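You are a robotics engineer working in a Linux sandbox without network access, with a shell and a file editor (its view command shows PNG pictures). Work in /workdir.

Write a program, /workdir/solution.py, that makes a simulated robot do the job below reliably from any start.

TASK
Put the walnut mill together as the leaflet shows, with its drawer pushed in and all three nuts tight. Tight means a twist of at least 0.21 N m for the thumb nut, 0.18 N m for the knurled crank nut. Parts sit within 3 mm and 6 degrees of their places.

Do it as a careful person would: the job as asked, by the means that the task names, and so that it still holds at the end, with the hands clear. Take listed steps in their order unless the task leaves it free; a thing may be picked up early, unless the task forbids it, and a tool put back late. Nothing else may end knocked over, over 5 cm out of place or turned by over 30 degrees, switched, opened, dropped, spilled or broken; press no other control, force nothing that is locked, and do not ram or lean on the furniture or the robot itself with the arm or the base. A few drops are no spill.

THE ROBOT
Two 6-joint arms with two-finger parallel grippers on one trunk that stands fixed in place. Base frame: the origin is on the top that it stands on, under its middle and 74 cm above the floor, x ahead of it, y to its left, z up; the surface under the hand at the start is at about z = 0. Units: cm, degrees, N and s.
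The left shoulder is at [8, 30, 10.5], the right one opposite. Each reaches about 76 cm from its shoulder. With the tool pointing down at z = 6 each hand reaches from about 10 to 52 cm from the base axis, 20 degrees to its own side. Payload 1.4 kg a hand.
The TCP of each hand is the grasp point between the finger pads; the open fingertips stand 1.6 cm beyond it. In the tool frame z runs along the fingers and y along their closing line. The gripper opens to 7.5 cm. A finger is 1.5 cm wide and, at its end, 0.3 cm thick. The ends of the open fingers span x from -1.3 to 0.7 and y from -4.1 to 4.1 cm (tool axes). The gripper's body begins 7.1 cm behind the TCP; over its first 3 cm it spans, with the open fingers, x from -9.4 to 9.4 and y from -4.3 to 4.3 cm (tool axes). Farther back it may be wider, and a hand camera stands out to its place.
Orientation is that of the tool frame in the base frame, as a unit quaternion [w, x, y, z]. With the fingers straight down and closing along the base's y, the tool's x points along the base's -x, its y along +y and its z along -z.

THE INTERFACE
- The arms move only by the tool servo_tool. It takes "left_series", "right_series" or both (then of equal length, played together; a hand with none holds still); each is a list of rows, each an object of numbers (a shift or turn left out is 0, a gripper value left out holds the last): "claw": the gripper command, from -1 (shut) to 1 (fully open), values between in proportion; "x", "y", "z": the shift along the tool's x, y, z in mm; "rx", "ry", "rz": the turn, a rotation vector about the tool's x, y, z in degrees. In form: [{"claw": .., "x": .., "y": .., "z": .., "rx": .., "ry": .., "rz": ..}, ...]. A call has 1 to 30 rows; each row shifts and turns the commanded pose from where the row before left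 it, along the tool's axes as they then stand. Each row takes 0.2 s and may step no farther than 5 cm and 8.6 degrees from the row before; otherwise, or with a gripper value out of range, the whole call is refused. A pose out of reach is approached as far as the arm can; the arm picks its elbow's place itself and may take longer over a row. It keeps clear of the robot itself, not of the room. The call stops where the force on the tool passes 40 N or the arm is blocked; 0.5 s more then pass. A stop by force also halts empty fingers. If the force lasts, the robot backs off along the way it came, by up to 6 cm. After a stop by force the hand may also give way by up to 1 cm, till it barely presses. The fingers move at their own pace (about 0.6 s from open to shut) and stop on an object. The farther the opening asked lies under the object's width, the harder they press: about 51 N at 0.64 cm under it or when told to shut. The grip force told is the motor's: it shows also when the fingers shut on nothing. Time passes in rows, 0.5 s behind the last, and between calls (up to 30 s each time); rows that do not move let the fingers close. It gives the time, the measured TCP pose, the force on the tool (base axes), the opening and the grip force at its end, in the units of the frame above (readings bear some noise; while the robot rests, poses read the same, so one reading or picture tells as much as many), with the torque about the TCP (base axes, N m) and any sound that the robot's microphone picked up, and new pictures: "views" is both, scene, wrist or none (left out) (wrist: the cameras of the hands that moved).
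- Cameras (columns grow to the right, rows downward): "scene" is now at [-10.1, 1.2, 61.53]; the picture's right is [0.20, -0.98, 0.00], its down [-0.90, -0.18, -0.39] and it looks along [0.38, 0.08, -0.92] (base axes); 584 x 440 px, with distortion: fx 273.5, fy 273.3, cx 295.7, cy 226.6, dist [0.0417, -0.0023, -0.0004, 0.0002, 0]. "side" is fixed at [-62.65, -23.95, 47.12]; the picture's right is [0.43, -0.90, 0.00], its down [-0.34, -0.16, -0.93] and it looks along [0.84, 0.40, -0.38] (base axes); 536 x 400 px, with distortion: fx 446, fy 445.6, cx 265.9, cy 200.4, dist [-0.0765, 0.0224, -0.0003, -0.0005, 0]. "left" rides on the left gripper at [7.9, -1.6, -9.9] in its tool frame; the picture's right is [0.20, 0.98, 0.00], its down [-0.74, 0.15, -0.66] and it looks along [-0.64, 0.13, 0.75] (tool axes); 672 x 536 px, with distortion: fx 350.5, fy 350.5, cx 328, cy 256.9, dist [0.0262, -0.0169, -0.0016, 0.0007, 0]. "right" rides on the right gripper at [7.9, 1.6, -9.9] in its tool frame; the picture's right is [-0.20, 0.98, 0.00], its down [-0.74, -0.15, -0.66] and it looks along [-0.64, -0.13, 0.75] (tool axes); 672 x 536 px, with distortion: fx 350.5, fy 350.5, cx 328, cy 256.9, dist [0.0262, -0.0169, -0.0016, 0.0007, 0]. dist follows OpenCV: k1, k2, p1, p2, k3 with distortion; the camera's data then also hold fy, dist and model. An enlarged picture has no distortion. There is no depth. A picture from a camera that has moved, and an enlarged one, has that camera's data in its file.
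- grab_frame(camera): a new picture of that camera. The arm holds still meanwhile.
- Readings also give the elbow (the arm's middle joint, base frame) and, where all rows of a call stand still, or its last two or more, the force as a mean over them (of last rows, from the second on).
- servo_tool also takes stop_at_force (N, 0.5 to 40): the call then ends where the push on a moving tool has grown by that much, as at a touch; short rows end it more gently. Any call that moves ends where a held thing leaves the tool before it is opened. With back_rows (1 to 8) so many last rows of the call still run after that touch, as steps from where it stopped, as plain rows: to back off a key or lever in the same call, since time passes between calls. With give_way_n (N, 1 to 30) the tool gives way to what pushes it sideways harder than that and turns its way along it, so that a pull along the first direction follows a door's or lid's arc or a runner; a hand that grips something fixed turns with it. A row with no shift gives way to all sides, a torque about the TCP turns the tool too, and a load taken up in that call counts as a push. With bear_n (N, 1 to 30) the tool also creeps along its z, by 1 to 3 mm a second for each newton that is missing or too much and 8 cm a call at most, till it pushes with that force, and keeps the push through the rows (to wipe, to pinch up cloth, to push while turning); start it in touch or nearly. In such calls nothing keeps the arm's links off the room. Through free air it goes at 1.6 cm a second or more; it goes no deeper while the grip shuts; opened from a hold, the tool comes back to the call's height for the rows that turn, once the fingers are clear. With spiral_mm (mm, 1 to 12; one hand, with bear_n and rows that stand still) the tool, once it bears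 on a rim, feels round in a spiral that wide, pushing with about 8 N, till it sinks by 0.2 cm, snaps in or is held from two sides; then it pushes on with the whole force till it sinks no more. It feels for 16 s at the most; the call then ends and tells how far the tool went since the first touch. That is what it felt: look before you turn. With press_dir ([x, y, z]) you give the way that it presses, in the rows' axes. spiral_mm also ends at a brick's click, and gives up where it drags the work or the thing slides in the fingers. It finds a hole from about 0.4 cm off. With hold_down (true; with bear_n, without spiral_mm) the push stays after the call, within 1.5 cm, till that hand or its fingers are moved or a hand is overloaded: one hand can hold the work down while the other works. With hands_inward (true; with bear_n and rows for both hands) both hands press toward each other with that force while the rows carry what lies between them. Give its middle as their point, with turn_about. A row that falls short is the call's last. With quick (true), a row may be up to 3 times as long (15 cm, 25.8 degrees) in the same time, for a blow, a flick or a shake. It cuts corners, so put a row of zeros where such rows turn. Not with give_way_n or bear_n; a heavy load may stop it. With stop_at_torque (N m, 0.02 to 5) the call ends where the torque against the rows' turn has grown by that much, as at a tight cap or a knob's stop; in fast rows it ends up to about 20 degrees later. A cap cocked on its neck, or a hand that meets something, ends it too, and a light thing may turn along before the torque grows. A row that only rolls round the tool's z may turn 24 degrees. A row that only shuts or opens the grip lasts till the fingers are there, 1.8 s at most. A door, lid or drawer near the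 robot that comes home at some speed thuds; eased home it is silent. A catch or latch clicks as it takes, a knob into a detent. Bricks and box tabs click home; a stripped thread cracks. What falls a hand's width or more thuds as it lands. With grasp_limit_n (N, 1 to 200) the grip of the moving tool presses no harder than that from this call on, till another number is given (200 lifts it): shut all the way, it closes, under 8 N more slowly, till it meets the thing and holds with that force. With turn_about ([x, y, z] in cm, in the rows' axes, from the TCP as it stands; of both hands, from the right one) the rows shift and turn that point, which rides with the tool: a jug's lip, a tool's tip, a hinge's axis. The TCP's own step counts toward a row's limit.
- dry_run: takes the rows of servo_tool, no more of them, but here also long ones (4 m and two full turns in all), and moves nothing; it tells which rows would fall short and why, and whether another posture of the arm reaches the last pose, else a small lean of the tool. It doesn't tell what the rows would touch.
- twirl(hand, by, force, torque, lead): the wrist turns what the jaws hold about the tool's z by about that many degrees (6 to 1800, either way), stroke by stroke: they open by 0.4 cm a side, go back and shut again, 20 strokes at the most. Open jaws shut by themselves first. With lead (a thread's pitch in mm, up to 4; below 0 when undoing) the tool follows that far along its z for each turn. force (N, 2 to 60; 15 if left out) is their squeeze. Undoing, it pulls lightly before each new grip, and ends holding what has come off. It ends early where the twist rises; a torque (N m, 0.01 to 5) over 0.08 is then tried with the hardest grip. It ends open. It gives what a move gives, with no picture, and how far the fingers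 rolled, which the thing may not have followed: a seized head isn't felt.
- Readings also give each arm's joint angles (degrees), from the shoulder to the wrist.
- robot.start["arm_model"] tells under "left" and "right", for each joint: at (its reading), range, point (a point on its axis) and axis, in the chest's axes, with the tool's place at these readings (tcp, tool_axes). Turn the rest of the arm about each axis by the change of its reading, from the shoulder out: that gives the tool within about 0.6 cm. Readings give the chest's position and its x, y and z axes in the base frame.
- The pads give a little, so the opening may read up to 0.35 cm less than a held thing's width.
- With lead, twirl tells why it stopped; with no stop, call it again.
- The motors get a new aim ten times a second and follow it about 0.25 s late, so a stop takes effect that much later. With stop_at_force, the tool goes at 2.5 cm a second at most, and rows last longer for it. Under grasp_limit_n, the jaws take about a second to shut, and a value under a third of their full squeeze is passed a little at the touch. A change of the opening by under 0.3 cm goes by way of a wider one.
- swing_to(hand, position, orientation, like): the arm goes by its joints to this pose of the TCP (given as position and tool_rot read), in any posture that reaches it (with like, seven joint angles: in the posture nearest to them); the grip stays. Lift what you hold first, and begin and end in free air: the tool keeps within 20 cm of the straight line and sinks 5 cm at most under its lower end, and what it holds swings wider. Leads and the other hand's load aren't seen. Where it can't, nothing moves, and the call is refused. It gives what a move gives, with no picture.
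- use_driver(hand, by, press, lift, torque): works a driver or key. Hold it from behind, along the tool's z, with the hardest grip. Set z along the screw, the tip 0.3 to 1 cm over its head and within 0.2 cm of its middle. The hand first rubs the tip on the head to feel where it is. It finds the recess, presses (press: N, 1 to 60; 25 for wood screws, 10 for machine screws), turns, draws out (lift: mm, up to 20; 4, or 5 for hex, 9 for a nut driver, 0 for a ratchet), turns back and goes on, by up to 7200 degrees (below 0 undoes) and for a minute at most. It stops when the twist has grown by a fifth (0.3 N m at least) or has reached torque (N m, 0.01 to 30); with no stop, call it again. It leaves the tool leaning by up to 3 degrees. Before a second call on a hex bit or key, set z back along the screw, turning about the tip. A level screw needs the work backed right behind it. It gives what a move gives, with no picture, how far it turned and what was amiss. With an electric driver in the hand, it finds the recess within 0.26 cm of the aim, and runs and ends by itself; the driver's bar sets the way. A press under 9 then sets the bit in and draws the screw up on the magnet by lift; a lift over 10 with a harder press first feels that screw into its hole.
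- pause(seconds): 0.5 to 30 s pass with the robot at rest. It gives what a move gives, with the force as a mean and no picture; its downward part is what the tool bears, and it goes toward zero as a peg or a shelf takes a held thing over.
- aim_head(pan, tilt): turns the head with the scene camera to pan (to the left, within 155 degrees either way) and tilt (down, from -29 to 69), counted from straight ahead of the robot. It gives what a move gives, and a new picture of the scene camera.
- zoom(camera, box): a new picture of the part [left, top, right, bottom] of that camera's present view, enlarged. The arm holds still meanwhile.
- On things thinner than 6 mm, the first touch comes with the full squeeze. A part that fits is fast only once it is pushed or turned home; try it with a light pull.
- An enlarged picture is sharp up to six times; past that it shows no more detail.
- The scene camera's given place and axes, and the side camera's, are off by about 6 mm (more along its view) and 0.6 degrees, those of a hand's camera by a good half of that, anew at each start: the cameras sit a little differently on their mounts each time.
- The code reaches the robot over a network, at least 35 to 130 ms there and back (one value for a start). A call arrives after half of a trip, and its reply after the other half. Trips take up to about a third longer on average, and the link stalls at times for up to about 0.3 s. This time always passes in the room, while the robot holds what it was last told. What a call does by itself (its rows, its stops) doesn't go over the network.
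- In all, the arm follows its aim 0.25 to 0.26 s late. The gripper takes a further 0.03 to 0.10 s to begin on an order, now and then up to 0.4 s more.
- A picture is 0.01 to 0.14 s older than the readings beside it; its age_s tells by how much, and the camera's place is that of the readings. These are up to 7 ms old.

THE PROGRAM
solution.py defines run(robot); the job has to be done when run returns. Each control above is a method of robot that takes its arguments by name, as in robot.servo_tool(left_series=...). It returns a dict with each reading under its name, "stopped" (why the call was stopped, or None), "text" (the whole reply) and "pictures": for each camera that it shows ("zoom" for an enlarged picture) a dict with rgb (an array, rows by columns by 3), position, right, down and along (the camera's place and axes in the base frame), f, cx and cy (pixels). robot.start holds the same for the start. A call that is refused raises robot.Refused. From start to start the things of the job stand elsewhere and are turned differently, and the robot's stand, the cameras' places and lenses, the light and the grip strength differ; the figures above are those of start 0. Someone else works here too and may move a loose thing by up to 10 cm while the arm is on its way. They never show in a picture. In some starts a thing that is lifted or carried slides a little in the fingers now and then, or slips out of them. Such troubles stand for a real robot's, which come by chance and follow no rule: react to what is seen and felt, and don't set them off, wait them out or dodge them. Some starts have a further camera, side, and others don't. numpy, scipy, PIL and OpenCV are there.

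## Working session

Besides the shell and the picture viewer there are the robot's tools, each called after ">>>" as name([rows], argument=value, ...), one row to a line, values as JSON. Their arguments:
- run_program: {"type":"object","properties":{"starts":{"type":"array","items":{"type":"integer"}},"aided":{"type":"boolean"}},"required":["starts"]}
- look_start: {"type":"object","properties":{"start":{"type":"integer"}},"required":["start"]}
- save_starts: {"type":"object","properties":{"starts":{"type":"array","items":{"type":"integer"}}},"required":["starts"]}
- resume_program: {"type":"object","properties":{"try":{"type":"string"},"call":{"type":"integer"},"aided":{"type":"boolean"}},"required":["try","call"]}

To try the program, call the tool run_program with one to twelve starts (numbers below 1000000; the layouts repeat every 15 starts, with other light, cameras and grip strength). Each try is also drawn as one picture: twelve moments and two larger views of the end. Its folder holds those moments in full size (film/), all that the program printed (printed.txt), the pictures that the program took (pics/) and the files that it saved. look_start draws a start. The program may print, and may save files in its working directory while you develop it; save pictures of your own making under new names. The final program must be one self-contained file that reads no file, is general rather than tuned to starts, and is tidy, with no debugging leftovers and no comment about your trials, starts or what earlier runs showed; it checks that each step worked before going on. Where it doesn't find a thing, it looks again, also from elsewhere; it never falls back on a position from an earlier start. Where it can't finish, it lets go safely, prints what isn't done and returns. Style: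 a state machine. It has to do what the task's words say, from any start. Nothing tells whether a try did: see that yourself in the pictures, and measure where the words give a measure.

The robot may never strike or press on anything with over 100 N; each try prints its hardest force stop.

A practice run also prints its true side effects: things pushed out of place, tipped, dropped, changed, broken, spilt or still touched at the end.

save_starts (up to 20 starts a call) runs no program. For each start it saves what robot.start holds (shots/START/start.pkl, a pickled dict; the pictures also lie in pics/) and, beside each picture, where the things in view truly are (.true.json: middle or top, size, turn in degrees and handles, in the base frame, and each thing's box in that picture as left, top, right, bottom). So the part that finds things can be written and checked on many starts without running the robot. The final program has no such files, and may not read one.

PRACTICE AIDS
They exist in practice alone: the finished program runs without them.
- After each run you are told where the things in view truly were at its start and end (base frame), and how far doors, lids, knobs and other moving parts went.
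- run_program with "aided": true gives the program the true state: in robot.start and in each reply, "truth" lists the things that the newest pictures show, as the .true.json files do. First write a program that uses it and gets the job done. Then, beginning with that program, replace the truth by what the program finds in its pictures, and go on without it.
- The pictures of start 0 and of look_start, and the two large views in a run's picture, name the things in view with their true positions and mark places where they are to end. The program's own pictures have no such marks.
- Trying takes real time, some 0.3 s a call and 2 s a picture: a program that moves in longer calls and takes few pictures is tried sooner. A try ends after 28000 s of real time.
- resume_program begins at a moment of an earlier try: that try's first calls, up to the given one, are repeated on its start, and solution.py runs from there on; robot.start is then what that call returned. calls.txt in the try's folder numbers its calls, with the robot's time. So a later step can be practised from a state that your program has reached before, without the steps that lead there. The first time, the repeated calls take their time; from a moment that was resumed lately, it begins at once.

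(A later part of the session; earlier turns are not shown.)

```bash
cd /workdir && cat src/s28_frames.py src/s30_fit.py
```

```text
# ----------------------------------------------------------------------------
# Where things are: a tree of frames, estimated together by one Kalman filter.
# ----------------------------------------------------------------------------


class Belief:
    """The joint covariance of all frames that are in doubt."""

    def __init__(self):
        self.slots = {}
        self.covariance = np.zeros((0, 0))

    def widen(self, frame, covariance):
        if frame not in self.slots:
            self.slots[frame] = slice(len(self.covariance), len(self.covariance) + len(covariance))
            self.covariance = np.pad(self.covariance, (0, len(covariance)))
        self.covariance[self.slots[frame], self.slots[frame]] += covariance

    def fade(self, frame, keep):
        if frame in self.slots:
            self.covariance[:, self.slots[frame]] *= keep
            self.covariance.T[:, self.slots[frame]] *= keep

    def freedom(self, frames):
        """How the frames' twists, and all estimates with them, follow from independent unit errors."""
        choice = np.zeros((6 * len(frames), len(self.covariance)))
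        for k, frame in enumerate(frames):
            choice[6 * k:6 * k + 6, self.slots[frame]] = frame.basis
        values, axes = np.linalg.eigh(choice @ self.covariance @ choice.T)
        axes, sizes = axes[:, values > 1e-8], np.sqrt(values[values > 1e-8])
        return axes * sizes, self.covariance @ choice.T @ axes / sizes

    def update(self, gain, state, covariance):
        for frame, slot in self.slots.items():
            frame.nudge(gain[slot] @ state)
        self.covariance += gain @ (covariance - np.eye(len(state))) @ gain.T
        self.covariance = (self.covariance + self.covariance.T) / 2


class Frame:
    """A pose that hangs on a parent frame. The one without a parent is the robot's base."""

    basis = np.eye(6)

    def __init__(self, parent=None, local=None):
        self.parent, self.local = parent, np.eye(4) if local is None else local
        self.belief = Belief() if parent is None else parent.belief

    @property
    def world(self):
        return self.local if self.parent is None else self.parent.world @ self.local

    @property
    def place(self):
        return self.world[:3, 3].copy()

    def within(self, other):
        return inverse(other.world) @ self.world

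    def hangs_on(self, other):
        return self is other or (self.parent is not None and self.parent.hangs_on(other))

    def nudge(self, change):
        self.local = self.local @ twisted(change)

    def put(self, parent, world=None):
        """Hangs it on a parent, where it is or at a new pose, free of doubt."""
        self.local = inverse(parent.world) @ (self.world if world is None else world)
        self.parent = parent
        self.belief.fade(self, 0.0)
        return self

    def loosen(self, along, about, axes=None):
        """Adds doubt: so much along and about its own axes, or those of a given pose."""
        spread = np.diag(np.r_[np.broadcast_to(along, 3), np.broadcast_to(about, 3)])
        if axes is not None:
            spread = twist_map(inverse(axes) @ self.world) @ spread
        self.belief.widen(self, spread @ spread.T)
        return self

    def loosen_flat(self, along, about):
        """Adds the doubt of a thing that may have slid on the table."""
        return self.loosen((along, along, 0), (0, 0, about), shift(*self.place))


class Body(Frame):
    def __init__(self, shape, parent, local=None):
        super().__init__(parent, local)
        self.shape = shape

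    @property
    def middle(self):
        return apply(self.world, self.shape.middle)

    @property
    def corners(self):
        return apply(self.world, self.shape.corners)

    def distance(self, points):
        return self.shape.distance(apply(inverse(self.world), points))


class Hand(Frame):
    """The true tool pose: the motors' reading, corrected by what the pictures have taught about the arm.

    The errors are a passing twist, the misplacement of the stand and of each link, and each joint's offset and sag.
    """

    PASSING = np.repeat((0.06, 0.15), 3)
    LASTING = np.concatenate([np.repeat((0.7, 0.8) + 6 * (0.3, 0.3), 3), np.repeat((1.4, 1.0), 6)])

    def __init__(self, side, base, reading):
        super().__init__(base, reading)
        self.side, self.reading = side, reading
        self.errors = np.zeros(6 + len(self.LASTING))
        self.belief.widen(self, np.diag(np.r_[self.PASSING, self.LASTING] ** 2))
        self.read(reading)

    def slopes(self, reading):
        q = solve(self.side, reading)
        *frames, tool = links(self.side, q)
        by_joint = jacobian(self.side, q)
        own = np.kron(np.eye(2), tool[:3, :3].T) @ by_joint
        by_link = [twist_map(inverse(frame) @ tool) for frame in (shift(*ROOT[self.side]), *frames)]
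        return np.hstack([np.eye(6), *by_link, own, own * by_joint[2] / 0.35])

    def read(self, reading):
        distance, angle = gap(self.reading, reading)
        keep = np.ones(len(self.errors))
        keep[:6] = 0.95 * math.exp(-distance / 25 - angle / 60)
        self.errors *= keep
        self.belief.fade(self, keep)
        self.belief.widen(self, np.diag((1 - keep ** 2) * np.r_[self.PASSING, self.LASTING] ** 2))
        self.reading, self.basis = reading, self.slopes(reading)
        self.nudge(0.0)

    def nudge(self, change):
        self.errors += change
        self.local = self.reading @ twisted(self.basis @ self.errors)

    def shake(self, along, about):
        """Adds passing doubt."""
        self.belief.widen(self, np.diag(np.r_[np.repeat((along, about), 3), 0 * self.LASTING] ** 2))

    def reading_for(self, true):
        reading = true @ inverse(twisted(self.basis @ self.errors))
        for _ in range(2):
            reading = true @ inverse(twisted(self.slopes(reading) @ self.errors))
        return reading


# ----------------------------------------------------------------------------
# Fitting the models' edges to pictures.
# ----------------------------------------------------------------------------

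BINS = 12
RANDOM = np.random.default_rng(0)


class Picture:
    """A picture without distortion, taken from a camera frame (x right, y down, z along)."""

    def __init__(self, rgb, focal, centre, camera):
        self.rgb, self.focal, self.centre, self.camera = rgb, focal, np.asarray(centre, float), camera
        self.size = np.array(rgb.shape[1::-1])
        self.masked = np.zeros(rgb.shape[:2], np.uint8)

    @cached_property
    def tones(self):
        level = max(float(np.percentile(self.rgb[::4, ::4, 1], 90)), 40.0)
        return cv2.GaussianBlur(np.sqrt(self.rgb.astype(np.float32) / level + 0.04), (0, 0), 0.8)

    @cached_property
    def edge_gaps(self):
        """At half size, for each direction of an edge's normal, the distance to the nearest such edge."""
        edges, angle = find_edges(cv2.pyrDown(self.tones))
        gaps = [cv2.distanceTransform((~(edges & (abs(wrap(angle - 180 * k / BINS, 180)) < 17))).astype(np.uint8),
                                      cv2.DIST_L2, 3) for k in range(BINS)]
        return np.minimum(2 * np.array(gaps), 500)

    def project(self, points):
        seen = apply(inverse(self.camera.world), points)
        depth = np.maximum(seen[..., 2:], 0.01)
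        return seen[..., :2] / depth * self.focal + self.centre, depth[..., 0]

    def shows(self, pixels, border=3):
        inside = ((pixels > border) & (pixels < self.size - 1 - border)).all(-1)
        at = pixels[inside].round().astype(int)
        inside[inside] = self.masked[at[:, 1], at[:, 0]] == 0
        return inside


def find_edges(tones):
    """Thin edges above the picture's own grain, and the direction of the gradient."""
    dx, dy = cv2.Sobel(tones, cv2.CV_32F, 1, 0) / 8, cv2.Sobel(tones, cv2.CV_32F, 0, 1) / 8
    xx, yy, xy = (dx * dx).mean(2), (dy * dy).mean(2), (dx * dy).mean(2)
    angle = 0.5 * np.arctan2(2 * xy, xx - yy)
    strength = np.sqrt(np.hypot(xx - yy, 2 * xy))
    floor = 10000 * float(np.clip(2.2 * np.percentile(strength[::2, ::2], 40), 0.004, 0.009))
    edges = cv2.Canny((10000 * strength * np.cos(angle)).astype(np.int16),
                      (10000 * strength * np.sin(angle)).astype(np.int16), floor, 2 * floor, L2gradient=True)
    return edges > 0, np.degrees(angle)


class Sight:
    """The edge points of one body that one picture should show."""

    def __init__(self, picture, body, occluders, most=420):
        self.picture, self.body = picture, body
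        world, eye = body.world, picture.camera.place
        points, tangents, out = body.shape.edges(apply(inverse(world), eye))
        pixels, depth = picture.project(apply(world, points))
        length = np.linalg.norm(picture.project(apply(world, points + EDGE_STEP * tangents))[0] - pixels, axis=1)
        length = np.minimum(length, 40) * (picture.shows(pixels) & (depth > 2))
        spacing = max(3.0, length.sum() / (2 * most))
        keep = np.flatnonzero(np.diff(np.floor(np.cumsum(length) / spacing), prepend=0))
        for other in [body] + [o for o in occluders if o is not body]:
            back = inverse(other.world)
            keep = keep[~other.shape.blocks(apply(back @ world, points[keep] + 0.04 * out[keep]), apply(back, eye))]
        self.points, self.tangents = points[keep], tangents[keep]
        self.matched = np.zeros(len(keep), bool)

    def linearise(self, loose):
        """Pixels, their derivatives by the fit's state, and pixels per cm."""
        points = apply(self.body.world, self.points)
        camera = self.picture.camera
        pixels, depth = self.picture.project(points)
        slope = (pixels - self.picture.centre) / self.picture.focal
        axes = camera.world[:3, :3].T
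        scale = self.picture.focal / depth
        by_point = (axes[None, :2] - slope[..., None] * axes[2]) * scale[:, None, None]
        by_twist = np.concatenate([by_point, np.radians(np.cross(points[:, None], by_point))], 2)
        twists = sum((self.body.hangs_on(frame) - camera.hangs_on(frame)) * twist_map(inverse(frame.world)) @ spread
                     for frame, spread in loose.items())
        return pixels, by_twist @ twists, scale

    def normals(self):
        world = self.body.world
        along = (self.picture.project(apply(world, self.points + 0.01 * self.tangents))[0]
                 - self.picture.project(apply(world, self.points))[0])
        along /= np.linalg.norm(along, axis=1, keepdims=True) + 1e-12
        return np.stack([-along[:, 1], along[:, 0]], 1)

    def probe(self, pixels, reach):
        """Notes the picture's edges across each model edge: their offsets and how marked they are."""
        self.origin, self.normal = pixels, self.normals()
        along = np.stack([self.normal[:, 1], -self.normal[:, 0]], 1)
        steps = np.arange(-reach - 2, reach + 3)
        line = pixels[:, None] + steps[:, None] * self.normal[:, None]
        profile = np.mean([cv2.remap(self.picture.tones, (line + k * along[:, None]).astype(np.float32), None,
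                                     cv2.INTER_LINEAR, borderMode=cv2.BORDER_REPLICATE)
                           for k in (-3, -1.5, 0, 1.5, 3)], 0)
        slope = np.sqrt(((profile[:, 2:] - profile[:, :-2]) ** 2).mean(2)) / 2
        before, here, after = slope[:, :-2], slope[:, 1:-1], slope[:, 2:]
        grain = float(np.clip(4 * np.percentile(slope, 35), 0.006, 0.02))
        marked = ((here > before) & (here >= after)) * here ** 3 / (here ** 3 + grain ** 3)
        marked *= (here / (here.max(1, keepdims=True) + 1e-9)) ** 0.4
        offset = steps[2:-2] + np.clip(0.5 * (after - before) / np.maximum(2 * here - before - after, 1e-9), -1, 1)
        best = np.argsort(-marked, axis=1)[:, :4]
        self.offset, self.marked = np.take_along_axis(offset, best, 1), np.take_along_axis(marked, best, 1)

    def match(self, pixels, width):
        """For each point, how far off the likeliest edge lies, and how likely it is."""
        miss = self.offset - ((pixels - self.origin) * self.normal).sum(1)[:, None]
        likely = self.marked * np.exp(-0.5 * (miss / width[:, None]) ** 2)
        pick = np.arange(len(miss)), likely.argmax(1)
        return miss[pick], likely[pick]


class Fit:
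    """Moves the frames, within their doubt, until the bodies' edges lie on the pictures' edges."""

    def __init__(self, pairs, occluders=()):
        self.pairs, self.occluders = pairs, occluders
        self.belief = pairs[0][1].belief
        frames = [f for f in self.belief.slots if any(b.hangs_on(f) != p.camera.hangs_on(f) for p, b in pairs)]
        spread, self.gain = self.belief.freedom(frames)
        self.loose = dict(zip(frames, spread.reshape(len(frames), 6, -1)))
        self.first = {frame: frame.local.copy() for frame in frames}
        self.state = np.zeros(spread.shape[1])
        self.firmness = np.eye(len(self.state))
        self.look()

    def look(self):
        sights = [Sight(picture, body, self.occluders) for picture, body in self.pairs]
        self.sights = [s for s in sights if len(s.points) > 3]

    def set_state(self, state):
        self.state = state
        for frame, spread in self.loose.items():
            frame.local = self.first[frame] @ twisted(spread @ state)

    def undo(self):
        for frame in self.loose:
            frame.local = self.first[frame]
        return self

    def accept(self):
        self.undo()
        self.belief.update(self.gain, self.state, np.linalg.inv(self.firmness))
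        return self

    def search(self, count=1500):
        """Anneals a cloud of guesses on the edge distances, then refines the best of them."""
        terms = []
        for sight in self.sights:
            pixels, slopes, _ = sight.linearise(self.loose)
            normal = sight.normals()
            bins = np.round(np.arctan2(normal[:, 1], normal[:, 0]) * BINS / math.pi).astype(int) % BINS
            some = slice(None, None, 1 + sum(len(s.points) for s in self.sights) // 260)
            terms.append((sight.picture.edge_gaps, pixels[some], slopes[some], bins[some]))
        if not terms:
            return self
        slopes = np.concatenate([t[2] for t in terms]).reshape(-1, len(self.state))
        stiffness, axes = np.linalg.eigh(2 * slopes.T @ slopes / len(slopes))
        axes, stiffness = axes[:, stiffness > 1], stiffness[stiffness > 1]
        width = max(math.sqrt(stiffness.sum()) / 3.5, 3.0)
        here = self.state @ axes
        cloud = RANDOM.normal(size=(2 * count, len(stiffness))) * 1.2 - here
        cloud[0] = 0
        while len(stiffness):
            score = -0.004 * ((cloud + here) ** 2).sum(1)
            for gaps, pixels, slope, bins in terms:
                shifts = cloud @ (slope @ axes).reshape(-1, len(stiffness)).T
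                at = (pixels + shifts.reshape(len(cloud), -1, 2)) / 2 + 0.5
                column = np.clip(at[..., 0].astype(int), 0, gaps.shape[2] - 1)
                row = np.clip(at[..., 1].astype(int), 0, gaps.shape[1] - 1)
                score += (1 / (1 + (gaps[bins, row, column] / width) ** 2)).sum(1) * 2 / len(slopes)
            cloud = np.tile(cloud[np.argsort(-score)[:count // 15]], (15, 1))
            if width < 2.5:
                break
            width *= 0.7
            scatter = RANDOM.normal(size=cloud.shape) / np.sqrt(stiffness / (0.8 * width) ** 2 + 3)
            cloud[count // 15:] += scatter[count // 15:]
        self.set_state(self.state + axes @ cloud[0])
        self.look()
        return self.refine()

    def refine(self, widths=(6.0, 3.0, 1.5)):
        for width in widths:
            for step in range(4):
                self.firmness, pull = np.eye(len(self.state)), -self.state
                for sight in self.sights:
                    pixels, slopes, scale = sight.linearise(self.loose)
                    if step == 0:
                        sight.probe(pixels, int(2.5 * width) + 3)
                    miss, likely = sight.match(pixels, np.hypot(width * 0.85 ** step, 0.012 * scale))
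                    sight.matched = likely > 0.3
                    weight = likely / (likely + 0.2) / (2 * np.hypot(0.6, 0.02 * scale)) ** 2
                    rows = np.einsum("nc,nck->nk", sight.normal, slopes)
                    self.firmness += rows.T @ (rows * weight[:, None])
                    pull = pull + rows.T @ (weight * miss)
                self.set_state(self.state + np.linalg.solve(self.firmness, pull))
        return self

    def support(self, body=None, picture=None):
        """The share of the expected edge points that were found."""
        matched = [s.matched for s in self.sights if body in (None, s.body) and picture in (None, s.picture)]
        return sum(m.sum() for m in matched) / (sum(len(m) for m in matched) + 5)
```

```bash
cd /workdir && cat src/s40_arm.py src/s45_kinds.py
```

```text
# ----------------------------------------------------------------------------
# The robot: its cameras, and its arms with their rough shapes.
# ----------------------------------------------------------------------------

FULL_OPENING = 7.5
PAD = vec(-0.25, 0, 1.05)
# A finger's sections: z, its x at the straight and the sloping edge, its y at the inner and the outer face.
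FINGER_SECTIONS = np.array([(-6.3, 0.43, -7.5, 0.43, 2.97), (-0.96, 0.46, -3.09, 0.07, 0.75), (1.6, 0.46, -0.7, 0, 0.28)])


def finger_shape(sign):
    rims = [[(x0, sign * y0, z), (x1, sign * y0, z), (x1, sign * y1, z), (x0, sign * y1, z)]
            for z, x0, x1, y0, y1 in FINGER_SECTIONS]
    return Shape(Prism(*rims[:2]), Prism(*rims[1:]), vague=[box(9, 9, (-9, -4.6)), box((-9, -4.5), 9, 9)])


def finger_balls():
    """Points on both shut fingers, each with the room it should keep: x, y, z, radius, side."""
    out = []
    for z, count in ((1.6, 3), (0.9, 3), (0.1, 4), (-0.96, 4), (-2.1, 5), (-3.4, 5), (-4.8, 5), (-6.3, 5)):
        x0, x1, y0, y1 = (np.interp(z, FINGER_SECTIONS[:, 0], column) for column in FINGER_SECTIONS.T[1:])
        out += [(x, sign * y, z, 0.09 * (1.6 - z), sign)
                for x in np.linspace(x0, x1, count) for y in (y0, y1) for sign in (1, -1)]
    return np.array(out)


def ball_rows(*rows):
    """Spheres in rows of (link, first centre, last centre, radius, count): x, y, z, radius, link."""
    return np.array([(*centre, radius, link) for link, first, last, radius, count in rows
                     for centre in np.linspace(first, last, count)])


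def arm_balls(side):
    lens = vec(8.6, -1.7 if side == "left" else 1.7, -10.8)
    return ball_rows(
        (0, (0, 0, -7.5), (1.5, 0, 0.5), 4.9, 3), (1, (0, 0, 5), (0, 0, 18), 3.9, 5),
        (1, (0, 0, 22), (0, 0, 26.4), 5.2, 2), (2, (0.5, 0, 5), (5, 0, 5.5), 5.4, 2), (2, (10, 0, 6), (19, 0, 6), 3.3, 4),
        (3, (0, 0, 0), (0, 0, 0), 4.6, 1), (3, (3, 0, -3.5), (6.5, 0, -7.4), 3.7, 3), (4, (0, 0, 0), (3, 0, 0), 3.5, 2),
        (5, (0, 0, -2), (0, 0, -6), 3.4, 3),
        *[(6, (x, -4.2, -8.2), (x, 4.2, -8.2), 1.6, 5) for x in (-8.3, -5.6, -2.9, -0.2)],
        (6, (-0.5, 0, -11), lens - (2.5, 0, 0), 1.2, 4), (6, lens, lens, 2.2, 1))


FINGERS = {sign: finger_shape(sign) for sign in (1, -1)}
FINGER_BALLS = finger_balls()
ARM_BALLS = {side: arm_balls(side) for side in SIDES}
POLE_BALLS = ball_rows((0, (0, 0, 1), (0, 0, 4), 5.6, 2), (0, (0, 0, 8.5), (0, 0, 8.5), 4.2, 1),
                       (0, (0, 0, 11), (-17, 0, 53), 2.3, 17))


def ball_centres(side, q):
    """The arm's spheres in one or many postures."""
    balls = ARM_BALLS[side]
    return np.concatenate([apply(frame, balls[balls[:, 4] == k, :3]) for k, frame in enumerate(links(side, q))], -2)


def camera_pose(shot):
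    u, _, v = np.linalg.svd(np.array([shot["right"], shot["down"], shot["along"]], float).T)
    return pose(u @ v, shot["position"])


class Camera(Frame):
    def __init__(self, robot, name, mount, local):
        super().__init__(mount, local)
        self.robot, self.name = robot, name
        self.view = self.develop(robot.start["pictures"][name])

    def develop(self, shot):
        rgb, centre = np.asarray(shot["rgb"]), (shot["cx"], shot["cy"])
        if "dist" not in shot:
            return Picture(rgb, shot["f"], centre, self)
        lens, ideal = (np.array([[shot["f"], 0, centre[0]], [0, f, centre[1]], [0, 0, 1]]) for f in (shot["fy"], shot["f"]))
        rgb, filled = (cv2.undistort(image, lens, np.array(shot["dist"], float), None, ideal)
                       for image in (rgb, np.full(rgb.shape[:2], 255, np.uint8)))
        picture = Picture(rgb, shot["f"], centre, self)
        picture.masked = cv2.dilate((filled < 255).astype(np.uint8), np.ones((9, 9), np.uint8))
        return picture

    def whole(self):
        return self.develop(self.robot.grab_frame(camera=self.name)["pictures"][self.name])

    def enlarged(self, low, high):
        part = [int(v) for v in (*np.maximum(low, 0), *np.minimum(high, self.view.size))]
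        return self.develop(self.robot.zoom(camera=self.name, box=part)["pictures"]["zoom"])

    def close_up(self, point, radius):
        """An enlarged picture of a ball around a point, or the whole view if that is as good."""
        pixel, depth = self.view.project(point)
        size = self.view.size
        half = size * max(radius * self.view.focal / depth / size[1], 1 / 12)
        if half[0] > 0.42 * size[0]:
            return self.whole()
        middle = np.clip(pixel, half, size - half)
        return self.enlarged(middle - half, middle + half)


class Arm:
    """One arm. Its poses are true ones; aim is the pose that the motors were last told."""

    def __init__(self, robot, side, base):
        self.robot, self.side = robot, side
        self.aim = read_tool(robot.start, side)
        self.hand = Hand(side, base, self.aim)
        self.camera = Camera(robot, side, self.hand, inverse(self.aim) @ camera_pose(robot.start["pictures"][side]))
        self.camera.loosen((0.2, 0.2, 0.4), 0.25)
        self.fingers = {sign: Body(shape, self.hand) for sign, shape in FINGERS.items()}
        self.bulk = Body(None, base)
        self.held = None
        self.note(robot.start)

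    def note(self, reply):
        self.reply = reply
        self.hand.read(read_tool(reply, self.side))
        self.width = reply[self.side + "_gripper_width"]
        for sign, finger in self.fingers.items():
            finger.local = shift(y=sign * self.width / 2)
        self.bulk.shape = Balls(ball_centres(self.side, self.posture), ARM_BALLS[self.side][:, 3])

    @property
    def posture(self):
        return solve(self.side, self.hand.world)

    @property
    def pad(self):
        return apply(self.hand.world, PAD)

    @property
    def lag(self):
        """How far the pads stay off their aim; contact shows in it, as the joints are soft."""
        return apply(self.hand.reading, PAD) - apply(self.aim, PAD)

    def send(self, aims, openings=(), **options):
        """Plays one row for each aim, with the opening of the same number. Tells whether it went through."""
        rows = [row_between(a, b) for a, b in zip([self.aim, *aims], aims)]
        for row, opening in zip(rows, openings):
            if opening is not None:
                row["claw"] = float(np.clip(2 * opening / FULL_OPENING - 1, -1, 1))
        for first in range(0, len(rows), 30):
            self.note(self.robot.servo_tool(**{self.side + "_series": rows[first:first + 30]}, **options))
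            self.aim = aims[first:first + 30][-1]
            if self.reply["stopped"] or "short" in self.reply["text"]:
                self.aim = self.hand.reading
                return False
        return True

    def aims_along(self, poses, step=4.0):
        aims = [self.aim]
        for goal in map(self.hand.reading_for, poses):
            start = aims[-1]
            distance, angle = gap(start, goal)
            count = max(1, math.ceil(max(distance / step, angle / 8.0)))
            aims += [blend(start, goal, (k + 1) / count) for k in range(count)]
        return aims[1:]

    def press(self, *poses, step=0.25, **options):
        """Moves through poses where the hand or its load may touch something."""
        return self.send(self.aims_along(poses, step), **options)

    def move(self, *poses, step=1.5, **options):
        """Moves through poses in free air and eases out. Tells whether it arrived."""
        aims = self.aims_along(poses, step)
        before = aims[-2] if len(aims) > 1 else self.aim
        if gap(before, aims[-1])[0] > 0.4:
            aims[-1:-1] = [blend(before, aims[-1], share) for share in (0.6, 0.9)]
        arrived = self.send(aims, **options) and norm(self.lag) < (1.6 if self.held else 0.7)
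        if arrived:
            self.aim = self.hand.reading
        return arrived

    def open(self, opening):
        self.send([self.aim], [opening])

    def shut(self, force=200):
        self.send([self.aim] * 2, [0.0], grasp_limit_n=force)


# ----------------------------------------------------------------------------
# How each part can lie and be held.
# ----------------------------------------------------------------------------

ROUND = np.arange(0, 360, 10)
LEANS = np.arange(-180, 180, 5)


class Kind:
    """A kind of part.

    turns: the turns about its axis that make no difference to a hand.
    pinches: where the pads may hold it: (pose with y along the closing line, width, how poor a hold it is).
    tips: how it can lie on the table, as turns from upright; the usual way comes first.
    """

    def __init__(self, name, shape, turns, pinches, tips):
        self.name, self.shape, self.pinches = name, shape, pinches
        self.turns = rot_z(np.array(turns, float))
        self.rests = [moved(tip, -UP * apply(tip, shape.corners)[:, 2].min()) for tip in tips]

    @cached_property
    def grasps(self):
        """The tool's poses on the part, with their widths and costs."""
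        found = []
        for pinch, width, cost in self.pinches:
            tools = pinch @ rot_y(-LEANS) @ DOWN @ shift(*-PAD)
            fingers = FINGER_BALLS[:, :3] + np.outer(FINGER_BALLS[:, 4], (0, width / 2 + 0.3, 0))
            palm = ARM_BALLS["left"][ARM_BALLS["left"][:, 4] == 6]
            room = self.shape.distance(apply(tools, palm[:, :3]).reshape(-1, 3)).reshape(len(tools), -1) - palm[:, 3]
            clear = ~self.shape.contains(apply(tools, fingers)).any(1) & (room.min(1) > 0.8)
            found += [(tool, width, cost) for tool in tools[clear]]
        return [np.array(column) for column in zip(*found)]


def both_ways(*pinches):
    return [(at @ rot_z(angle), width, cost) for at, width, cost in pinches for angle in (0, 180)]


def across(width, *heights):
    """Pinches across a round part; the first height is the best."""
    return [(shift(z=z), width, 0.3 * k) for k, z in enumerate(heights)]


UPRIGHT, UPSIDE_DOWN, ON_EDGE = np.eye(4), rot_y(180), rot_y(90)
KNOB = shift(0, -6.2, 2.4)
KNOB_PINCHES = [(KNOB @ rot_y(angle) @ rot_z(90), 1.8, 0.0) for angle in range(0, 360, 15)]
KINDS = {kind.name: kind for kind in (
    Kind("base", BASE, [0], [], [UPRIGHT]),
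    Kind("block", BLOCK, [0, 90, 180, 270], [], [UPRIGHT]),
    Kind("drawer", DRAWER, [0],
         both_ways(*[(shift(x, -4.03, 3.3), 1.15, 0.1 * abs(x)) for x in (-1.5, 0, 1.5)],
                   *[(flat_pose(x, -0.8, 90, 2.8), 0.35, 0.4) for x in (-4.22, 4.22)], (KNOB @ rot_z(90), 1.8, 1.5)),
         [UPRIGHT, UPSIDE_DOWN @ rot_x(3), ON_EDGE @ rot_z(-4.4), rot_y(-90) @ rot_z(4.4), rot_x(-90)]),
    Kind("burr ring", RING, [0, 180],
         [(flat_pose(0, 0, angle, 1.8), 5.2, 0.0) for angle in range(0, 180, 15)]
         + [(rot_z(angle) @ shift(0, y, 1.8), 0.75, 0.7) for angle in range(0, 180, 15) for y in (-2.22, 2.22)]
         + [(shift(z=0.6) @ rot_z(90), 5.2, 1.0)],
         [UPRIGHT, UPSIDE_DOWN, ON_EDGE]),
    Kind("spindle", SPINDLE, ROUND, across(1.2, 9.0, 10.2, 11.4, 7.8), [rot_y(96.5)]),
    Kind("hopper", HOPPER, ROUND, [(shift(0, y, 4.95), 0.3, 0.0) for y in (-4.15, 4.15)] + [(shift(z=0.5), 6.6, 2.0)],
         [UPRIGHT, UPSIDE_DOWN, rot_y(76.6)]),
    Kind("bridge", BRIDGE, [0, 180], [(shift(x, 0, 0.95), 3.0, 0.15 * abs(x)) for x in (-2.5, 0, 2.5)],
         [UPRIGHT, rot_x(90)]),
    Kind("bushing", BUSHING, ROUND, across(2.6, 1.98, 1.2), [UPRIGHT, UPSIDE_DOWN, ON_EDGE]),
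    Kind("thumb nut", THUMB_NUT, ROUND, across(2.96, 1.05, 0.4), [UPRIGHT, UPSIDE_DOWN, ON_EDGE]),
    Kind("crank", CRANK, [0],
         both_ways((shift(0, 0, 0.92), 2.6, 0.0), (shift(2.8, 0, 0.9), 1.64, 0.2),
                   *[(flat_pose(8.25, 0, angle, 3.0), 2.52, 1.5) for angle in range(0, 180, 20)]),
         [UPRIGHT, rot_y(158.5), rot_x(90), rot_x(-90)]),
    Kind("crank nut", CRANK_NUT, ROUND, across(2.54, 1.05, 0.4), [UPRIGHT, UPSIDE_DOWN, ON_EDGE]))}
DRAWER_BY_KNOB = Kind("drawer", DRAWER, [0], KNOB_PINCHES, [UPRIGHT])


class Part(Body):
    def __init__(self, kind, base):
        super().__init__(kind.shape, base)
        self.kind = kind
        self.found = False
```

```bash
cd /workdir && cat src/s50_plan.py
```

```text
# ----------------------------------------------------------------------------
# Planning: clearances, ways through the air, and which hand holds a part how.
# ----------------------------------------------------------------------------

GRID_LOW, GRID_CELLS = vec(-30, -85, 0), (131, 171, 50)
STAND_OFF = 6.0
SPARE_OPENINGS = (2.6, 1.4)
RELAY_COST = 5.0


def strain(side, q):
    """How poor postures are; infinite where they are out of reach."""
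    room = joint_room(side, q)
    cost = 2 * np.maximum(1 - room / 20, 0) ** 2 + (q[..., 4] / 70) ** 4 + 0.3 * (q[..., 5] / 100) ** 2
    folded = np.linalg.norm(links(side, q)[4][..., :2, 3] - ROOT[side][:2], axis=-1) < 7
    return np.where((room > 5) & ~folded, cost + np.maximum(-q[..., 1] / 25 - 1, 0) ** 2, np.inf)


def way_out(tools):
    """The direction in which open fingers leave what they held: between backward and upward."""
    y, z = tools[..., :3, 1], tools[..., :3, 2]
    way = 0.9 * (UP - y * y[..., 2:]) - z
    return way / np.linalg.norm(way, axis=-1, keepdims=True)


def off_segment(points, a, b):
    a, ray = a[..., None, :], (b - a)[..., None, :]
    share = np.clip(((points - a) * ray).sum(-1, keepdims=True) / (ray ** 2).sum(-1, keepdims=True), 0, 1)
    return np.linalg.norm(points - a - share * ray, axis=-1)


class Room:
    """All that an arm must keep clear of."""

    def __init__(self, arms, parts):
        self.arms, self.parts = arms, parts
        self.rest = {side: vec(0, -35, 100, 55, 0, 0) for side in SIDES}
        self.set_clutter(np.zeros(GRID_CELLS[:2]))

    def set_clutter(self, heights):
        grid = np.moveaxis(np.indices(GRID_CELLS, np.float32), 0, -1) + GRID_LOW.astype(np.float32)
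        solid = grid[..., 2] < heights[..., None]
        for ball in POLE_BALLS:
            near = tuple(slice(max(int(c) - 7, 0), int(c) + 8) for c in ball[:3] - GRID_LOW)
            solid[near] |= np.linalg.norm(grid[near] - ball[:3], axis=-1) < ball[3]
        self.heights, self.clutter = heights, ndimage.distance_transform_edt(~solid).astype(np.float32) - 0.3

    def distance(self, points, ignore=()):
        """From the clutter and the parts that no hand holds."""
        near = ndimage.map_coordinates(self.clutter, (points - GRID_LOW).T, order=1, mode="nearest")
        for part in self.parts:
            if part.found and part not in ignore and not isinstance(part.parent, Hand):
                close = np.flatnonzero(cdist(points, [part.middle])[:, 0] < part.shape.radius + 7)
                near[close] = np.minimum(near[close], part.distance(points[close]))
        return near

    def other_arm(self, arm, resting):
        other = self.arms[SIDES[1 - SIDES.index(arm.side)]]
        q = self.rest[other.side] if resting else other.posture
        fingers = apply(forward(other.side, q), [(-2.5, 0, -4.5), (-0.7, 0, -0.3)])
        return Balls(np.vstack([ball_centres(other.side, q), fingers]),
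                     np.r_[ARM_BALLS[other.side][:, 3] + 1.5, 3.8 + other.width / 2, 1.6 + other.width / 2])

    def clearance(self, arm, q, opening, ignore=(), load=None, other=None):
        """For many postures, the room left to the fingertips, the rest of the fingers, the arm, and the load."""
        frames = links(arm.side, q)
        tools = frames[-1]
        spread = np.multiply.outer(np.broadcast_to(opening, len(q)) / 2, FINGER_BALLS[:, 4])
        fingers = apply(tools, FINGER_BALLS[:, :3]) + spread[..., None] * tools[:, None, :3, 1]
        balls = ARM_BALLS[arm.side][5:]
        load = np.zeros((0, 3)) if load is None else load
        points = np.concatenate([fingers, ball_centres(arm.side, q)[:, 5:], apply(tools, load)], 1)
        radii = np.r_[FINGER_BALLS[:, 3], balls[:, 3] + 0.5, np.zeros(len(load))]
        group = np.r_[FINGER_BALLS[:, 2] < 0, np.full(len(balls), 2), np.full(len(load), 3)]
        flat = points.reshape(-1, 3)
        other = other or self.other_arm(arm, resting=True)
        near = np.minimum(self.distance(flat, ignore), other.distance(flat)).reshape(len(q), -1)
        shoulder, elbow = frames[1][:, :3, 3], frames[2][:, :3, 3]
        own = np.minimum(off_segment(points, shoulder * (1, 1, 0), shoulder) - 6.5, off_segment(points, shoulder, elbow) - 4.5)
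        own[:, len(FINGER_BALLS) + np.flatnonzero(balls[:, 4] < 4)] = np.inf
        near = np.minimum(np.minimum(near, own), points[..., 2]) - radii
        return np.stack([near[:, group == k].min(1, initial=9.0) for k in range(4)], 1)

    def cost(self, arm, stages, cost=0.0, ignore=(), other=None):
        """How poor each of many sequences is; a stage is (tool poses, openings, room wanted)."""
        count = len(stages[0][0])
        cost = cost + np.zeros(count)
        postures, worst = np.zeros((len(stages), count, 6)), np.zeros((2, count))
        alive = np.flatnonzero(np.isfinite(cost))
        for q, (tools, _, _) in zip(postures, stages):
            q[alive] = solve(arm.side, tools[alive])
            alive = alive[joint_room(arm.side, q[alive]) > 5]
        for q in postures:
            worst[0, alive] = np.maximum(worst[0, alive], strain(arm.side, q[alive]))
        for q, (_, opening, wanted) in zip(postures, stages):
            alive = alive[np.isfinite(worst[:, alive]).all(0)]
            for some in np.array_split(alive, 1 + len(alive) // 200) if len(alive) else ():
                room = self.clearance(arm, q[some], np.broadcast_to(opening, count)[some], ignore, other=other) - wanted
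                crowding = np.exp(-np.maximum(room[:, :3], 0) / (0.3, 0.5, 1.2)) @ (1.0, 2.0, 2.5)
                worst[1, some] = np.maximum(worst[1, some], np.where(room.min(1) > 0, crowding, np.inf))
        total = np.full(count, np.inf)
        total[alive] = (cost + worst.sum(0))[alive]
        return total

    def route(self, arm, goal):
        """Postures from where the arm is to a goal posture, as clear as can be had; None if there are none."""
        load = apply(arm.held.local, arm.held.shape.skin) if arm.held else None
        other, start = self.other_arm(arm, resting=False), arm.posture
        weights = vec(0.6, 0.6, 0.5, 0.3, 0.25, 0.12)

        def room_at(q):
            return self.clearance(arm, q, arm.width, load=load, other=other).min(1)

        def leg_cost(a, b):
            length = norm((b - a) * weights)
            room = room_at(np.linspace(a, b, 3 + int(length / 1.2)))
            return length * (1 + 25 * np.mean(np.maximum(1 - room / 3.5, 0) ** 2)) + 1e-6 if room.min() > least else np.inf

        least = min(0.8, room_at(np.array([start, goal])).min() - 0.15)
        for count in (40, 120, 300):
            via = start + (goal - start) * np.clip(RANDOM.uniform(-0.3, 1.3, (count, 1)), 0, 1)
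            via[:, 1:4] += (vec(-15, 85, 60) - via[:, 1:4]) * RANDOM.uniform(0, 1, (count, 1))
            via += RANDOM.normal(size=via.shape) * math.sqrt(count)
            via = np.clip(via, JOINT_LOW[arm.side] + 7, JOINT_HIGH[arm.side] - 7)
            via = via[(room_at(via) > 1.5) & (strain(arm.side, via) < 3)]
            nodes = np.vstack([start, goal, via])
            costs = cdist(nodes * weights, nodes * weights) + 1e-6
            known = np.zeros(costs.shape, bool)
            for _ in range(4 * count):
                lengths, next_node = dijkstra(np.where(known, costs, 2.0 * costs) + 2, indices=1, return_predecessors=True)
                if not np.isfinite(lengths[0]):
                    break
                path = [0]
                while path[-1] != 1:
                    path.append(next_node[path[-1]])
                new = [(a, b) for a, b in zip(path, path[1:]) if not known[a, b]]
                if not new:
                    return nodes[path]
                for a, b in new:
                    costs[a, b] = costs[b, a] = leg_cost(nodes[a], nodes[b])
                    known[a, b] = known[b, a] = True
        return None


class Holds:
    """For each grasp of a kind, the best way for one arm to have it on a part that is at one of some poses.

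    The part must be free to travel from there by the given offsets, and the open hand to come and go.
    """

    def __init__(self, room, arm, kind, poses, offsets, wanted=True, ignore=()):
        tools, widths, _ = kind.grasps
        places = np.array([place @ twin for place in poses for twin in kind.turns])
        at = (places[:, None] @ tools).reshape(-1, 4, 4)
        width, way = np.tile(widths, len(places)), way_out(at)
        allowed = np.where(np.tile(np.broadcast_to(wanted, len(tools)), len(places)), 0.0, np.inf)
        carried = room.cost(arm, [(moved(at, offset), width, 0.0) for offset in offsets], allowed, ignore)
        costs = []
        for k, spare in enumerate(SPARE_OPENINGS):
            opening = np.minimum(width + spare, FULL_OPENING)
            stages = [(moved(at, back * way), opening, 0.2 * back) for back in (0, 1.5, 3.5, STAND_OFF)]
            costs.append(room.cost(arm, stages, 0.5 * carried + 0.5 * k, ignore))
        costs = np.reshape(costs, (-1, len(tools)))
        best = costs.argmin(0)
        self.cost, self.place = costs.min(0), places[best % len(places)]
        self.tool = self.place @ tools
        self.width = widths
        self.opening = np.minimum(widths + np.take(SPARE_OPENINGS, best // len(places)), FULL_OPENING)


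class Carry:
    """One arm takes a part and brings it to its seat, or to a spot on the table where it can be taken better."""

    def __init__(self, arm, part, pick, drop, grasp, cost, final):
        self.arm, self.part, self.cost, self.final = arm, part, cost, final
        self.grip = inverse(part.world) @ pick.tool[grasp]
        self.width, self.opening = pick.width[grasp], pick.opening[grasp]
        self.goal, self.release = drop.tool[grasp] @ inverse(self.grip), drop.opening[grasp]


LIFT = [UP * 2.0, UP * 5.0]


def free_spots(room, part, keep_clear=()):
    """Poses of a part on the open table between the arms, the roomiest first."""
    xy = np.array([(x, y, 0.5) for x in range(14, 50, 2) for y in range(-30, 31, 2)], float)
    space = room.distance(xy, [part])
    for other in room.parts:
        if other.found and other is not part:
            space = np.minimum(space, cdist(xy[:, :2], apply(other.world, other.shape.skin)[:, :2]).min(1))
    if len(keep_clear):
        space = np.minimum(space, cdist(xy[:, :2], keep_clear[:, :2]).min(1) - 3)
    reach = np.max([np.linalg.norm(xy[:, :2] - ROOT[side][:2], axis=1) for side in SIDES], 0)
    merit = np.minimum(space - part.shape.radius, 6) - 0.2 * np.maximum(reach - 42, 0) - 0.02 * abs(xy[:, 0] - 26)
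    merit[space < 0.6 * part.shape.radius + 1.5] = -np.inf
    spots = []
    while len(spots) < 6 and np.isfinite(merit.max()):
        spots.append(xy[merit.argmax()])
        merit[np.linalg.norm(xy - spots[-1], axis=1) < 9] = -np.inf
    return spots


def lying_poses(room, part, spot, rests):
    """The ways in which a part fits on a spot."""
    poses = []
    for rest in rests:
        period = 360 // len(part.kind.turns) if abs(rest[2, 2]) > 0.99 else 360
        for yaw in range(0, period, 30):
            place = rot_z(yaw) @ rest
            place = moved(place, (spot - apply(place, part.shape.middle)) * (1, 1, 0))
            if room.distance(apply(place, part.shape.skin), [part]).min() > 1.5:
                poses.append(place)
    return poses


def plan_carry(room, part, seats, offsets, kind=None, lift=LIFT, keep_clear=(), ignore=()):
    """The first carry of the best plan that brings a part to one of the seats, or just away if there are none."""
    kind, ignore = kind or part.kind, [part, *ignore]
    arms, poorness = list(room.arms.values()), kind.grasps[2]
    picks = [Holds(room, arm, kind, [part.world], lift, ignore=ignore) for arm in arms]
    to_take = np.array([holds.cost for holds in picks]) + poorness
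    if not np.isfinite(to_take.min()):
        return None
    to_seat = np.full(to_take.shape, np.inf)
    plans = []

    def consider(drops, onward, final):
        total = to_take + [holds.cost for holds in drops] + onward
        k, grasp = np.unravel_index(total.argmin(), total.shape)
        if np.isfinite(total[k, grasp]):
            plans.append(Carry(arms[k], part, picks[k], drops[k], grasp, total[k, grasp], final))

    if len(seats):
        drops = [Holds(room, arm, kind, seats, offsets, ignore=ignore) for arm in arms]
        to_seat = np.array([holds.cost for holds in drops])
        consider(drops, to_seat + poorness, True)
        to_seat = 2 * to_seat + poorness
        if not np.isfinite(to_seat.min()):
            return None
    floor = to_take.min() + (RELAY_COST + (to_seat + poorness).min() if len(seats) else 0)
    usual = angle_between(part.world[2, :3], kind.rests[0][2, :3]) < 30 or len(kind.rests) == 1
    wanted = (to_take < to_take.min() + 2) | (to_seat < to_seat.min() + 3) | (not usual)
    stops = []
    for spot in free_spots(room, part, keep_clear):
        if plans and min(plan.cost for plan in plans) < floor + 3:
            break
        stops += [[Holds(room, arm, kind, [place], LIFT[1:], some, ignore) for arm, some in zip(arms, wanted)]
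                  for place in lying_poses(room, part, spot, kind.rests[:1] if usual else kind.rests)]
        ease = np.array([[holds.cost for holds in stop] for stop in stops]).reshape(-1, *to_take.shape)
        in_hand, onward = to_seat, np.zeros(len(stops))
        for _ in range(3 if len(seats) else 0):
            onward = RELAY_COST + (ease + poorness + in_hand).min((1, 2))
            in_hand = np.minimum(to_seat, (ease + onward[:, None, None]).min(0, initial=np.inf))
        for stop, rest_cost in zip(stops, onward):
            consider(stop, rest_cost, False)
    return min(plans, key=lambda plan: plan.cost, default=None)
```

```bash
cd /workdir && cat src/s70_skills.py src/s80_job.py
```

```text
# ----------------------------------------------------------------------------
# Skills: looking, travelling, taking, lowering and letting go.
# ----------------------------------------------------------------------------

SEEN = 0.42


class Setback(Exception):
    """A step did not go as it should."""


class Worker:
    def __init__(self, robot):
        self.robot = robot
        self.table = Frame()
        self.arms = {side: Arm(robot, side, self.table) for side in SIDES}
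        self.head = Frame(self.table, camera_pose(robot.start["pictures"]["scene"]))
        self.scene = Camera(robot, "scene", self.head, np.eye(4)).loosen((0.4, 0.4, 0.7), 0.45)
        self.parts = [Part(KINDS[name], self.table) for name in (*KINDS, "thumb nut")]
        self.mill = self.part("base")
        self.room = Room(self.arms, self.parts)

    def part(self, name):
        return next(part for part in self.parts if part.kind.name == name)

    def partner(self, arm):
        return next(other for other in self.arms.values() if other is not arm)

    @property
    def occluders(self):
        own = [body for arm in self.arms.values() for body in (*arm.fingers.values(), arm.bulk)]
        pole = Body(Balls(POLE_BALLS[:, :3], POLE_BALLS[:, 3] - 0.4), self.table)
        return [part for part in self.parts if part.found] + own + [pole]

    def turn_head(self, pan, tilt):
        shot = self.robot.aim_head(pan=pan, tilt=tilt)["pictures"]["scene"]
        self.head.local = camera_pose(shot)
        self.scene.loosen(0.03, 0.1)

    def calibrate(self, arm):
        """Finds the hand camera's true place from how it sees the fingers."""
        for opening in (FULL_OPENING, 4.0):
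            arm.open(opening)
            picture = arm.camera.close_up(apply(arm.hand.world, (0, 0, -1)), 5.0)
            fit = Fit([(picture, finger) for finger in arm.fingers.values()]).search()
            fit.accept() if fit.support() > SEEN else fit.undo()

    def match(self, pictures, needed, extra=()):
        """Fits the needed bodies, and what else shows, to pictures. Tells whether the needed ones are there."""
        fit = Fit([(picture, body) for picture in pictures for body in (*needed, *extra)], self.occluders).search()
        if min(fit.support(body) for body in needed) < SEEN:
            fit.undo()
            return False
        fit.sights = [sight for sight in fit.sights if sight.body in needed or sight.matched.mean() > SEEN]
        fit.refine((1.5,)).accept()
        return True

    def views(self, arm, point, radius, wide=True):
        """Pictures of a point from the head and from a hand."""
        pictures = [self.scene.close_up(point, radius + 2), arm.camera.close_up(point, radius)]
        if wide and pictures[-1].focal > 1.5 * arm.camera.view.focal:
            pictures.append(arm.camera.whole())
        return pictures

    def see(self, arm, part, point=None, radius=None, wide=True):
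        """Looks at a part and what is around it. Tells whether it is about where it was thought to be."""
        point = part.middle if point is None else point
        pictures = self.views(arm, point, radius or part.shape.radius + 1.5, wide)
        extra = [other for other in self.parts if other.found and other is not part and norm(other.middle - point) < 30]
        self.mill.loosen_flat(0.02, 0.1)
        for along, about in ((0.02, 0.2), (0.25, 3.0), (0.6, 9.0)):
            if part.parent is self.table:
                part.loosen_flat(along, about)
            else:
                part.loosen(along, about, shift(*(arm.pad if arm.held is part else part.middle)))
            if self.match(pictures, [part], [*extra, *arm.fingers.values()]):
                return True
        return False

    def travel(self, arm, goal, opening=None):
        """Goes through the air to a pose."""
        route = self.room.route(arm, solve(arm.side, goal))
        if route is None:
            raise Setback(f"the {arm.side} arm finds no clear way")
        poses = []
        for a, b in zip(route, route[1:]):
            count = math.ceil(max(abs(b - a).max() / 5, gap(forward(arm.side, a), forward(arm.side, b))[0] / 2.6)) + 1
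            share = np.arange(1, count + 1) / count
            poses += list(forward(arm.side, a + np.outer(share - 0.08 * np.sin(2 * math.pi * share), b - a)))
        if not arm.move(*poses, step=4.5, openings=[None] * (len(poses) // 2) + [opening]):
            raise Setback(f"the {arm.side} arm was stopped on its way")

    def park(self, arm):
        if abs(arm.posture - self.room.rest[arm.side]).max() > 8:
            self.travel(arm, forward(arm.side, self.room.rest[arm.side]))

    def settle(self, arm, goal, point=PAD, within=0.04):
        """Corrects the small errors that the joints' friction leaves at a point of the tool."""
        for _ in range(5):
            if norm((apply(goal, point) - apply(arm.hand.world, point)) * (1, 1, 0.5)) < within:
                return
            arm.move(blend(arm.hand.world, goal, 0.8))

    def reach(self, arm, part, grip, opening):
        """Brings the open fingers around a part."""

        def before(back):
            return moved(part.world @ grip, back * way_out(part.world @ grip))

        self.travel(arm, before(STAND_OFF), opening)
        for back, radius in ((1.8, 6.0), (0.0, 4.0)):
            if not self.see(arm, part, radius=max(radius, part.shape.radius + 1), wide=back > 0):
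                raise Setback(f"the {part.kind.name} is not where it was")
            if not arm.move(before(back + 0.4 * STAND_OFF * (back > 0)), before(back)):
                raise Setback(f"the fingers met something beside the {part.kind.name}")
        self.settle(arm, before(0), within=0.08)

    def grasp(self, arm, part, width):
        arm.shut()
        if not -0.45 < arm.width - width < 0.35:
            raise Setback(f"the fingers missed the {part.kind.name}")
        arm.held = part.put(arm.hand).loosen(0.12, 1.5, arm.hand.world @ shift(*PAD))

    def lift(self, arm, offset):
        arm.move(moved(arm.hand.world, offset))
        if not self.see(arm, arm.held, wide=False):
            raise Setback(f"the {arm.held.kind.name} is not in the hand")

    def let_go(self, arm, parent, opening):
        """Opens the fingers and draws them away."""
        if arm.held:
            arm.held.put(parent)
            arm.held = None
        arm.open(opening)
        tool = arm.hand.world
        arm.move(moved(tool, way_out(tool)), moved(tool, STAND_OFF * way_out(tool)))

    def lower(self, arm, seat, gates, mouth):
        """Lowers the held part to its seat. At each gate, a height above the seat, a close fit begins."""
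        part = arm.held

        def tool_at(height, aside=0 * UP):
            return moved(seat.world, UP * height + aside) @ inverse(part.local)

        def height():
            return part.place[2] - seat.place[2]

        for gate, play in gates:
            for attempt in range(4):
                for above in (0.9, 0.3):
                    if above < 0.5 or height() > gate + 1.5 or attempt:
                        arm.move(tool_at(gate + above), step=0.8)
                    if not self.see(arm, part, part.place + UP * 0.3, mouth, wide=above > 0.5):
                        raise Setback(f"the {part.kind.name} is not in the hand")
                self.settle(arm, tool_at(gate + 0.2), part.local[:3, 3], within=max(0.4 * play, 0.03))
                arm.press(tool_at(gate - 0.5), step=0.15)
                for radius in (0.15, 0.3):
                    if height() < gate - 0.25:
                        break
                    ring = [heading(a) * radius * min(1, a / 180, (720 - a) / 180) for a in range(45, 721, 45)]
                    arm.press(*[tool_at(gate - 0.5, aside) for aside in ring])
                if height() < gate - 0.25:
                    break
            else:
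                raise Setback(f"the {part.kind.name} does not go on")
        arm.press(tool_at(-0.2), step=0.3)


# ----------------------------------------------------------------------------
# The job, as a state machine. Each state returns the next one.
# ----------------------------------------------------------------------------


class Step:
    """One step of the leaflet: a part goes to a seat on a holder, through gates (height, play)."""

    def __init__(self, name, holder, seat, gates, mouth):
        self.name, self.holder, self.seat, self.gates, self.mouth = name, holder, seat, gates, mouth
        self.hover = gates[0][0] + 1.3 if gates else 0.0


STEPS = (
    Step("drawer", "base", shift(0, -2.2, 1.5), (), 8.0),
    Step("burr ring", "base", shift(z=9.6), ((0.8, 0.1),), 4.5),
    Step("spindle", "base", shift(z=6.4), ((5.2, 1.0), (2.1, 0.2), (1.2, 0.05)), 7.0),
    Step("hopper", "burr ring", shift(z=0.8), ((10.9, 0.6), (1.2, 0.08)), 6.0),
    Step("bridge", "base", shift(z=15.8), ((5.5, 0.3), (3.0, 0.08)), 7.0),
    Step("bushing", "spindle", shift(z=9.4), ((5.5, 0.3), (3.9, 0.08), (3.2, 0.05), (1.0, 0.09)), 3.0),
    Step("thumb nut", "base", shift(POSTS[0], 0, 16.8), ((2.0, 0.08),), 2.8),
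    Step("thumb nut", "base", shift(POSTS[1], 0, 16.8), ((2.0, 0.08),), 2.8),
    Step("crank", "spindle", shift(z=12.6), ((2.3, 0.13), (0.7, 0.03)), 3.0),
    Step("crank nut", "spindle", shift(z=13.4), ((1.5, 0.08),), 2.8))


class Job(Worker):
    def __init__(self, robot):
        super().__init__(robot)
        self.done = 0
        self.carry = self.seat = None

    @property
    def step(self):
        return STEPS[self.done]

    def prepare(self):
        for arm in self.arms.values():
            self.calibrate(arm)
        self.turn_head(0, 60)
        return self.survey

    def choose(self):
        step = self.step
        loose = [part for part in self.parts if part.kind.name == step.name and part.parent is self.table]
        holder = self.part(step.holder)
        offsets = [UP * height for height in np.linspace(0, step.hover, 2 + int(step.hover / 4))]
        plans = [plan_carry(self.room, part, [holder.world @ step.seat], offsets) for part in loose]
        self.carry = min(filter(None, plans), key=lambda plan: plan.cost)
        self.seat = Frame(holder).put(holder if self.carry.final else self.table, self.carry.goal)
        return self.fetch

    def fetch(self):
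        carry = self.carry
        self.park(self.partner(carry.arm))
        self.reach(carry.arm, carry.part, carry.grip, carry.opening)
        self.grasp(carry.arm, carry.part, carry.width)
        self.lift(carry.arm, LIFT[-1])
        return self.insert if carry.final else self.set_down

    def set_down(self):
        arm, part = self.carry.arm, self.carry.part
        self.travel(arm, moved(self.seat.world, LIFT[-1]) @ inverse(part.local))
        for height in (1.5, 0.15):
            self.see(arm, part)
            arm.move(moved(self.seat.world, UP * height) @ inverse(part.local))
        arm.press(moved(self.seat.world, UP * -0.15) @ inverse(part.local))
        self.let_go(arm, self.table, self.carry.release)
        part.put(self.table, self.seat.world).loosen_flat(0.3, 3)
        self.see(arm, part)
        return self.choose

    def insert(self):
        arm, part, step = self.carry.arm, self.carry.part, self.step
        self.travel(arm, moved(self.seat.world, UP * step.hover) @ inverse(part.local))
        self.lower(arm, self.seat, step.gates, step.mouth)
        self.let_go(arm, self.mill, self.carry.release)
        part.loosen(0.15, 1.5)
        self.see(arm, part)
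        self.done += 1
        return self.choose
```

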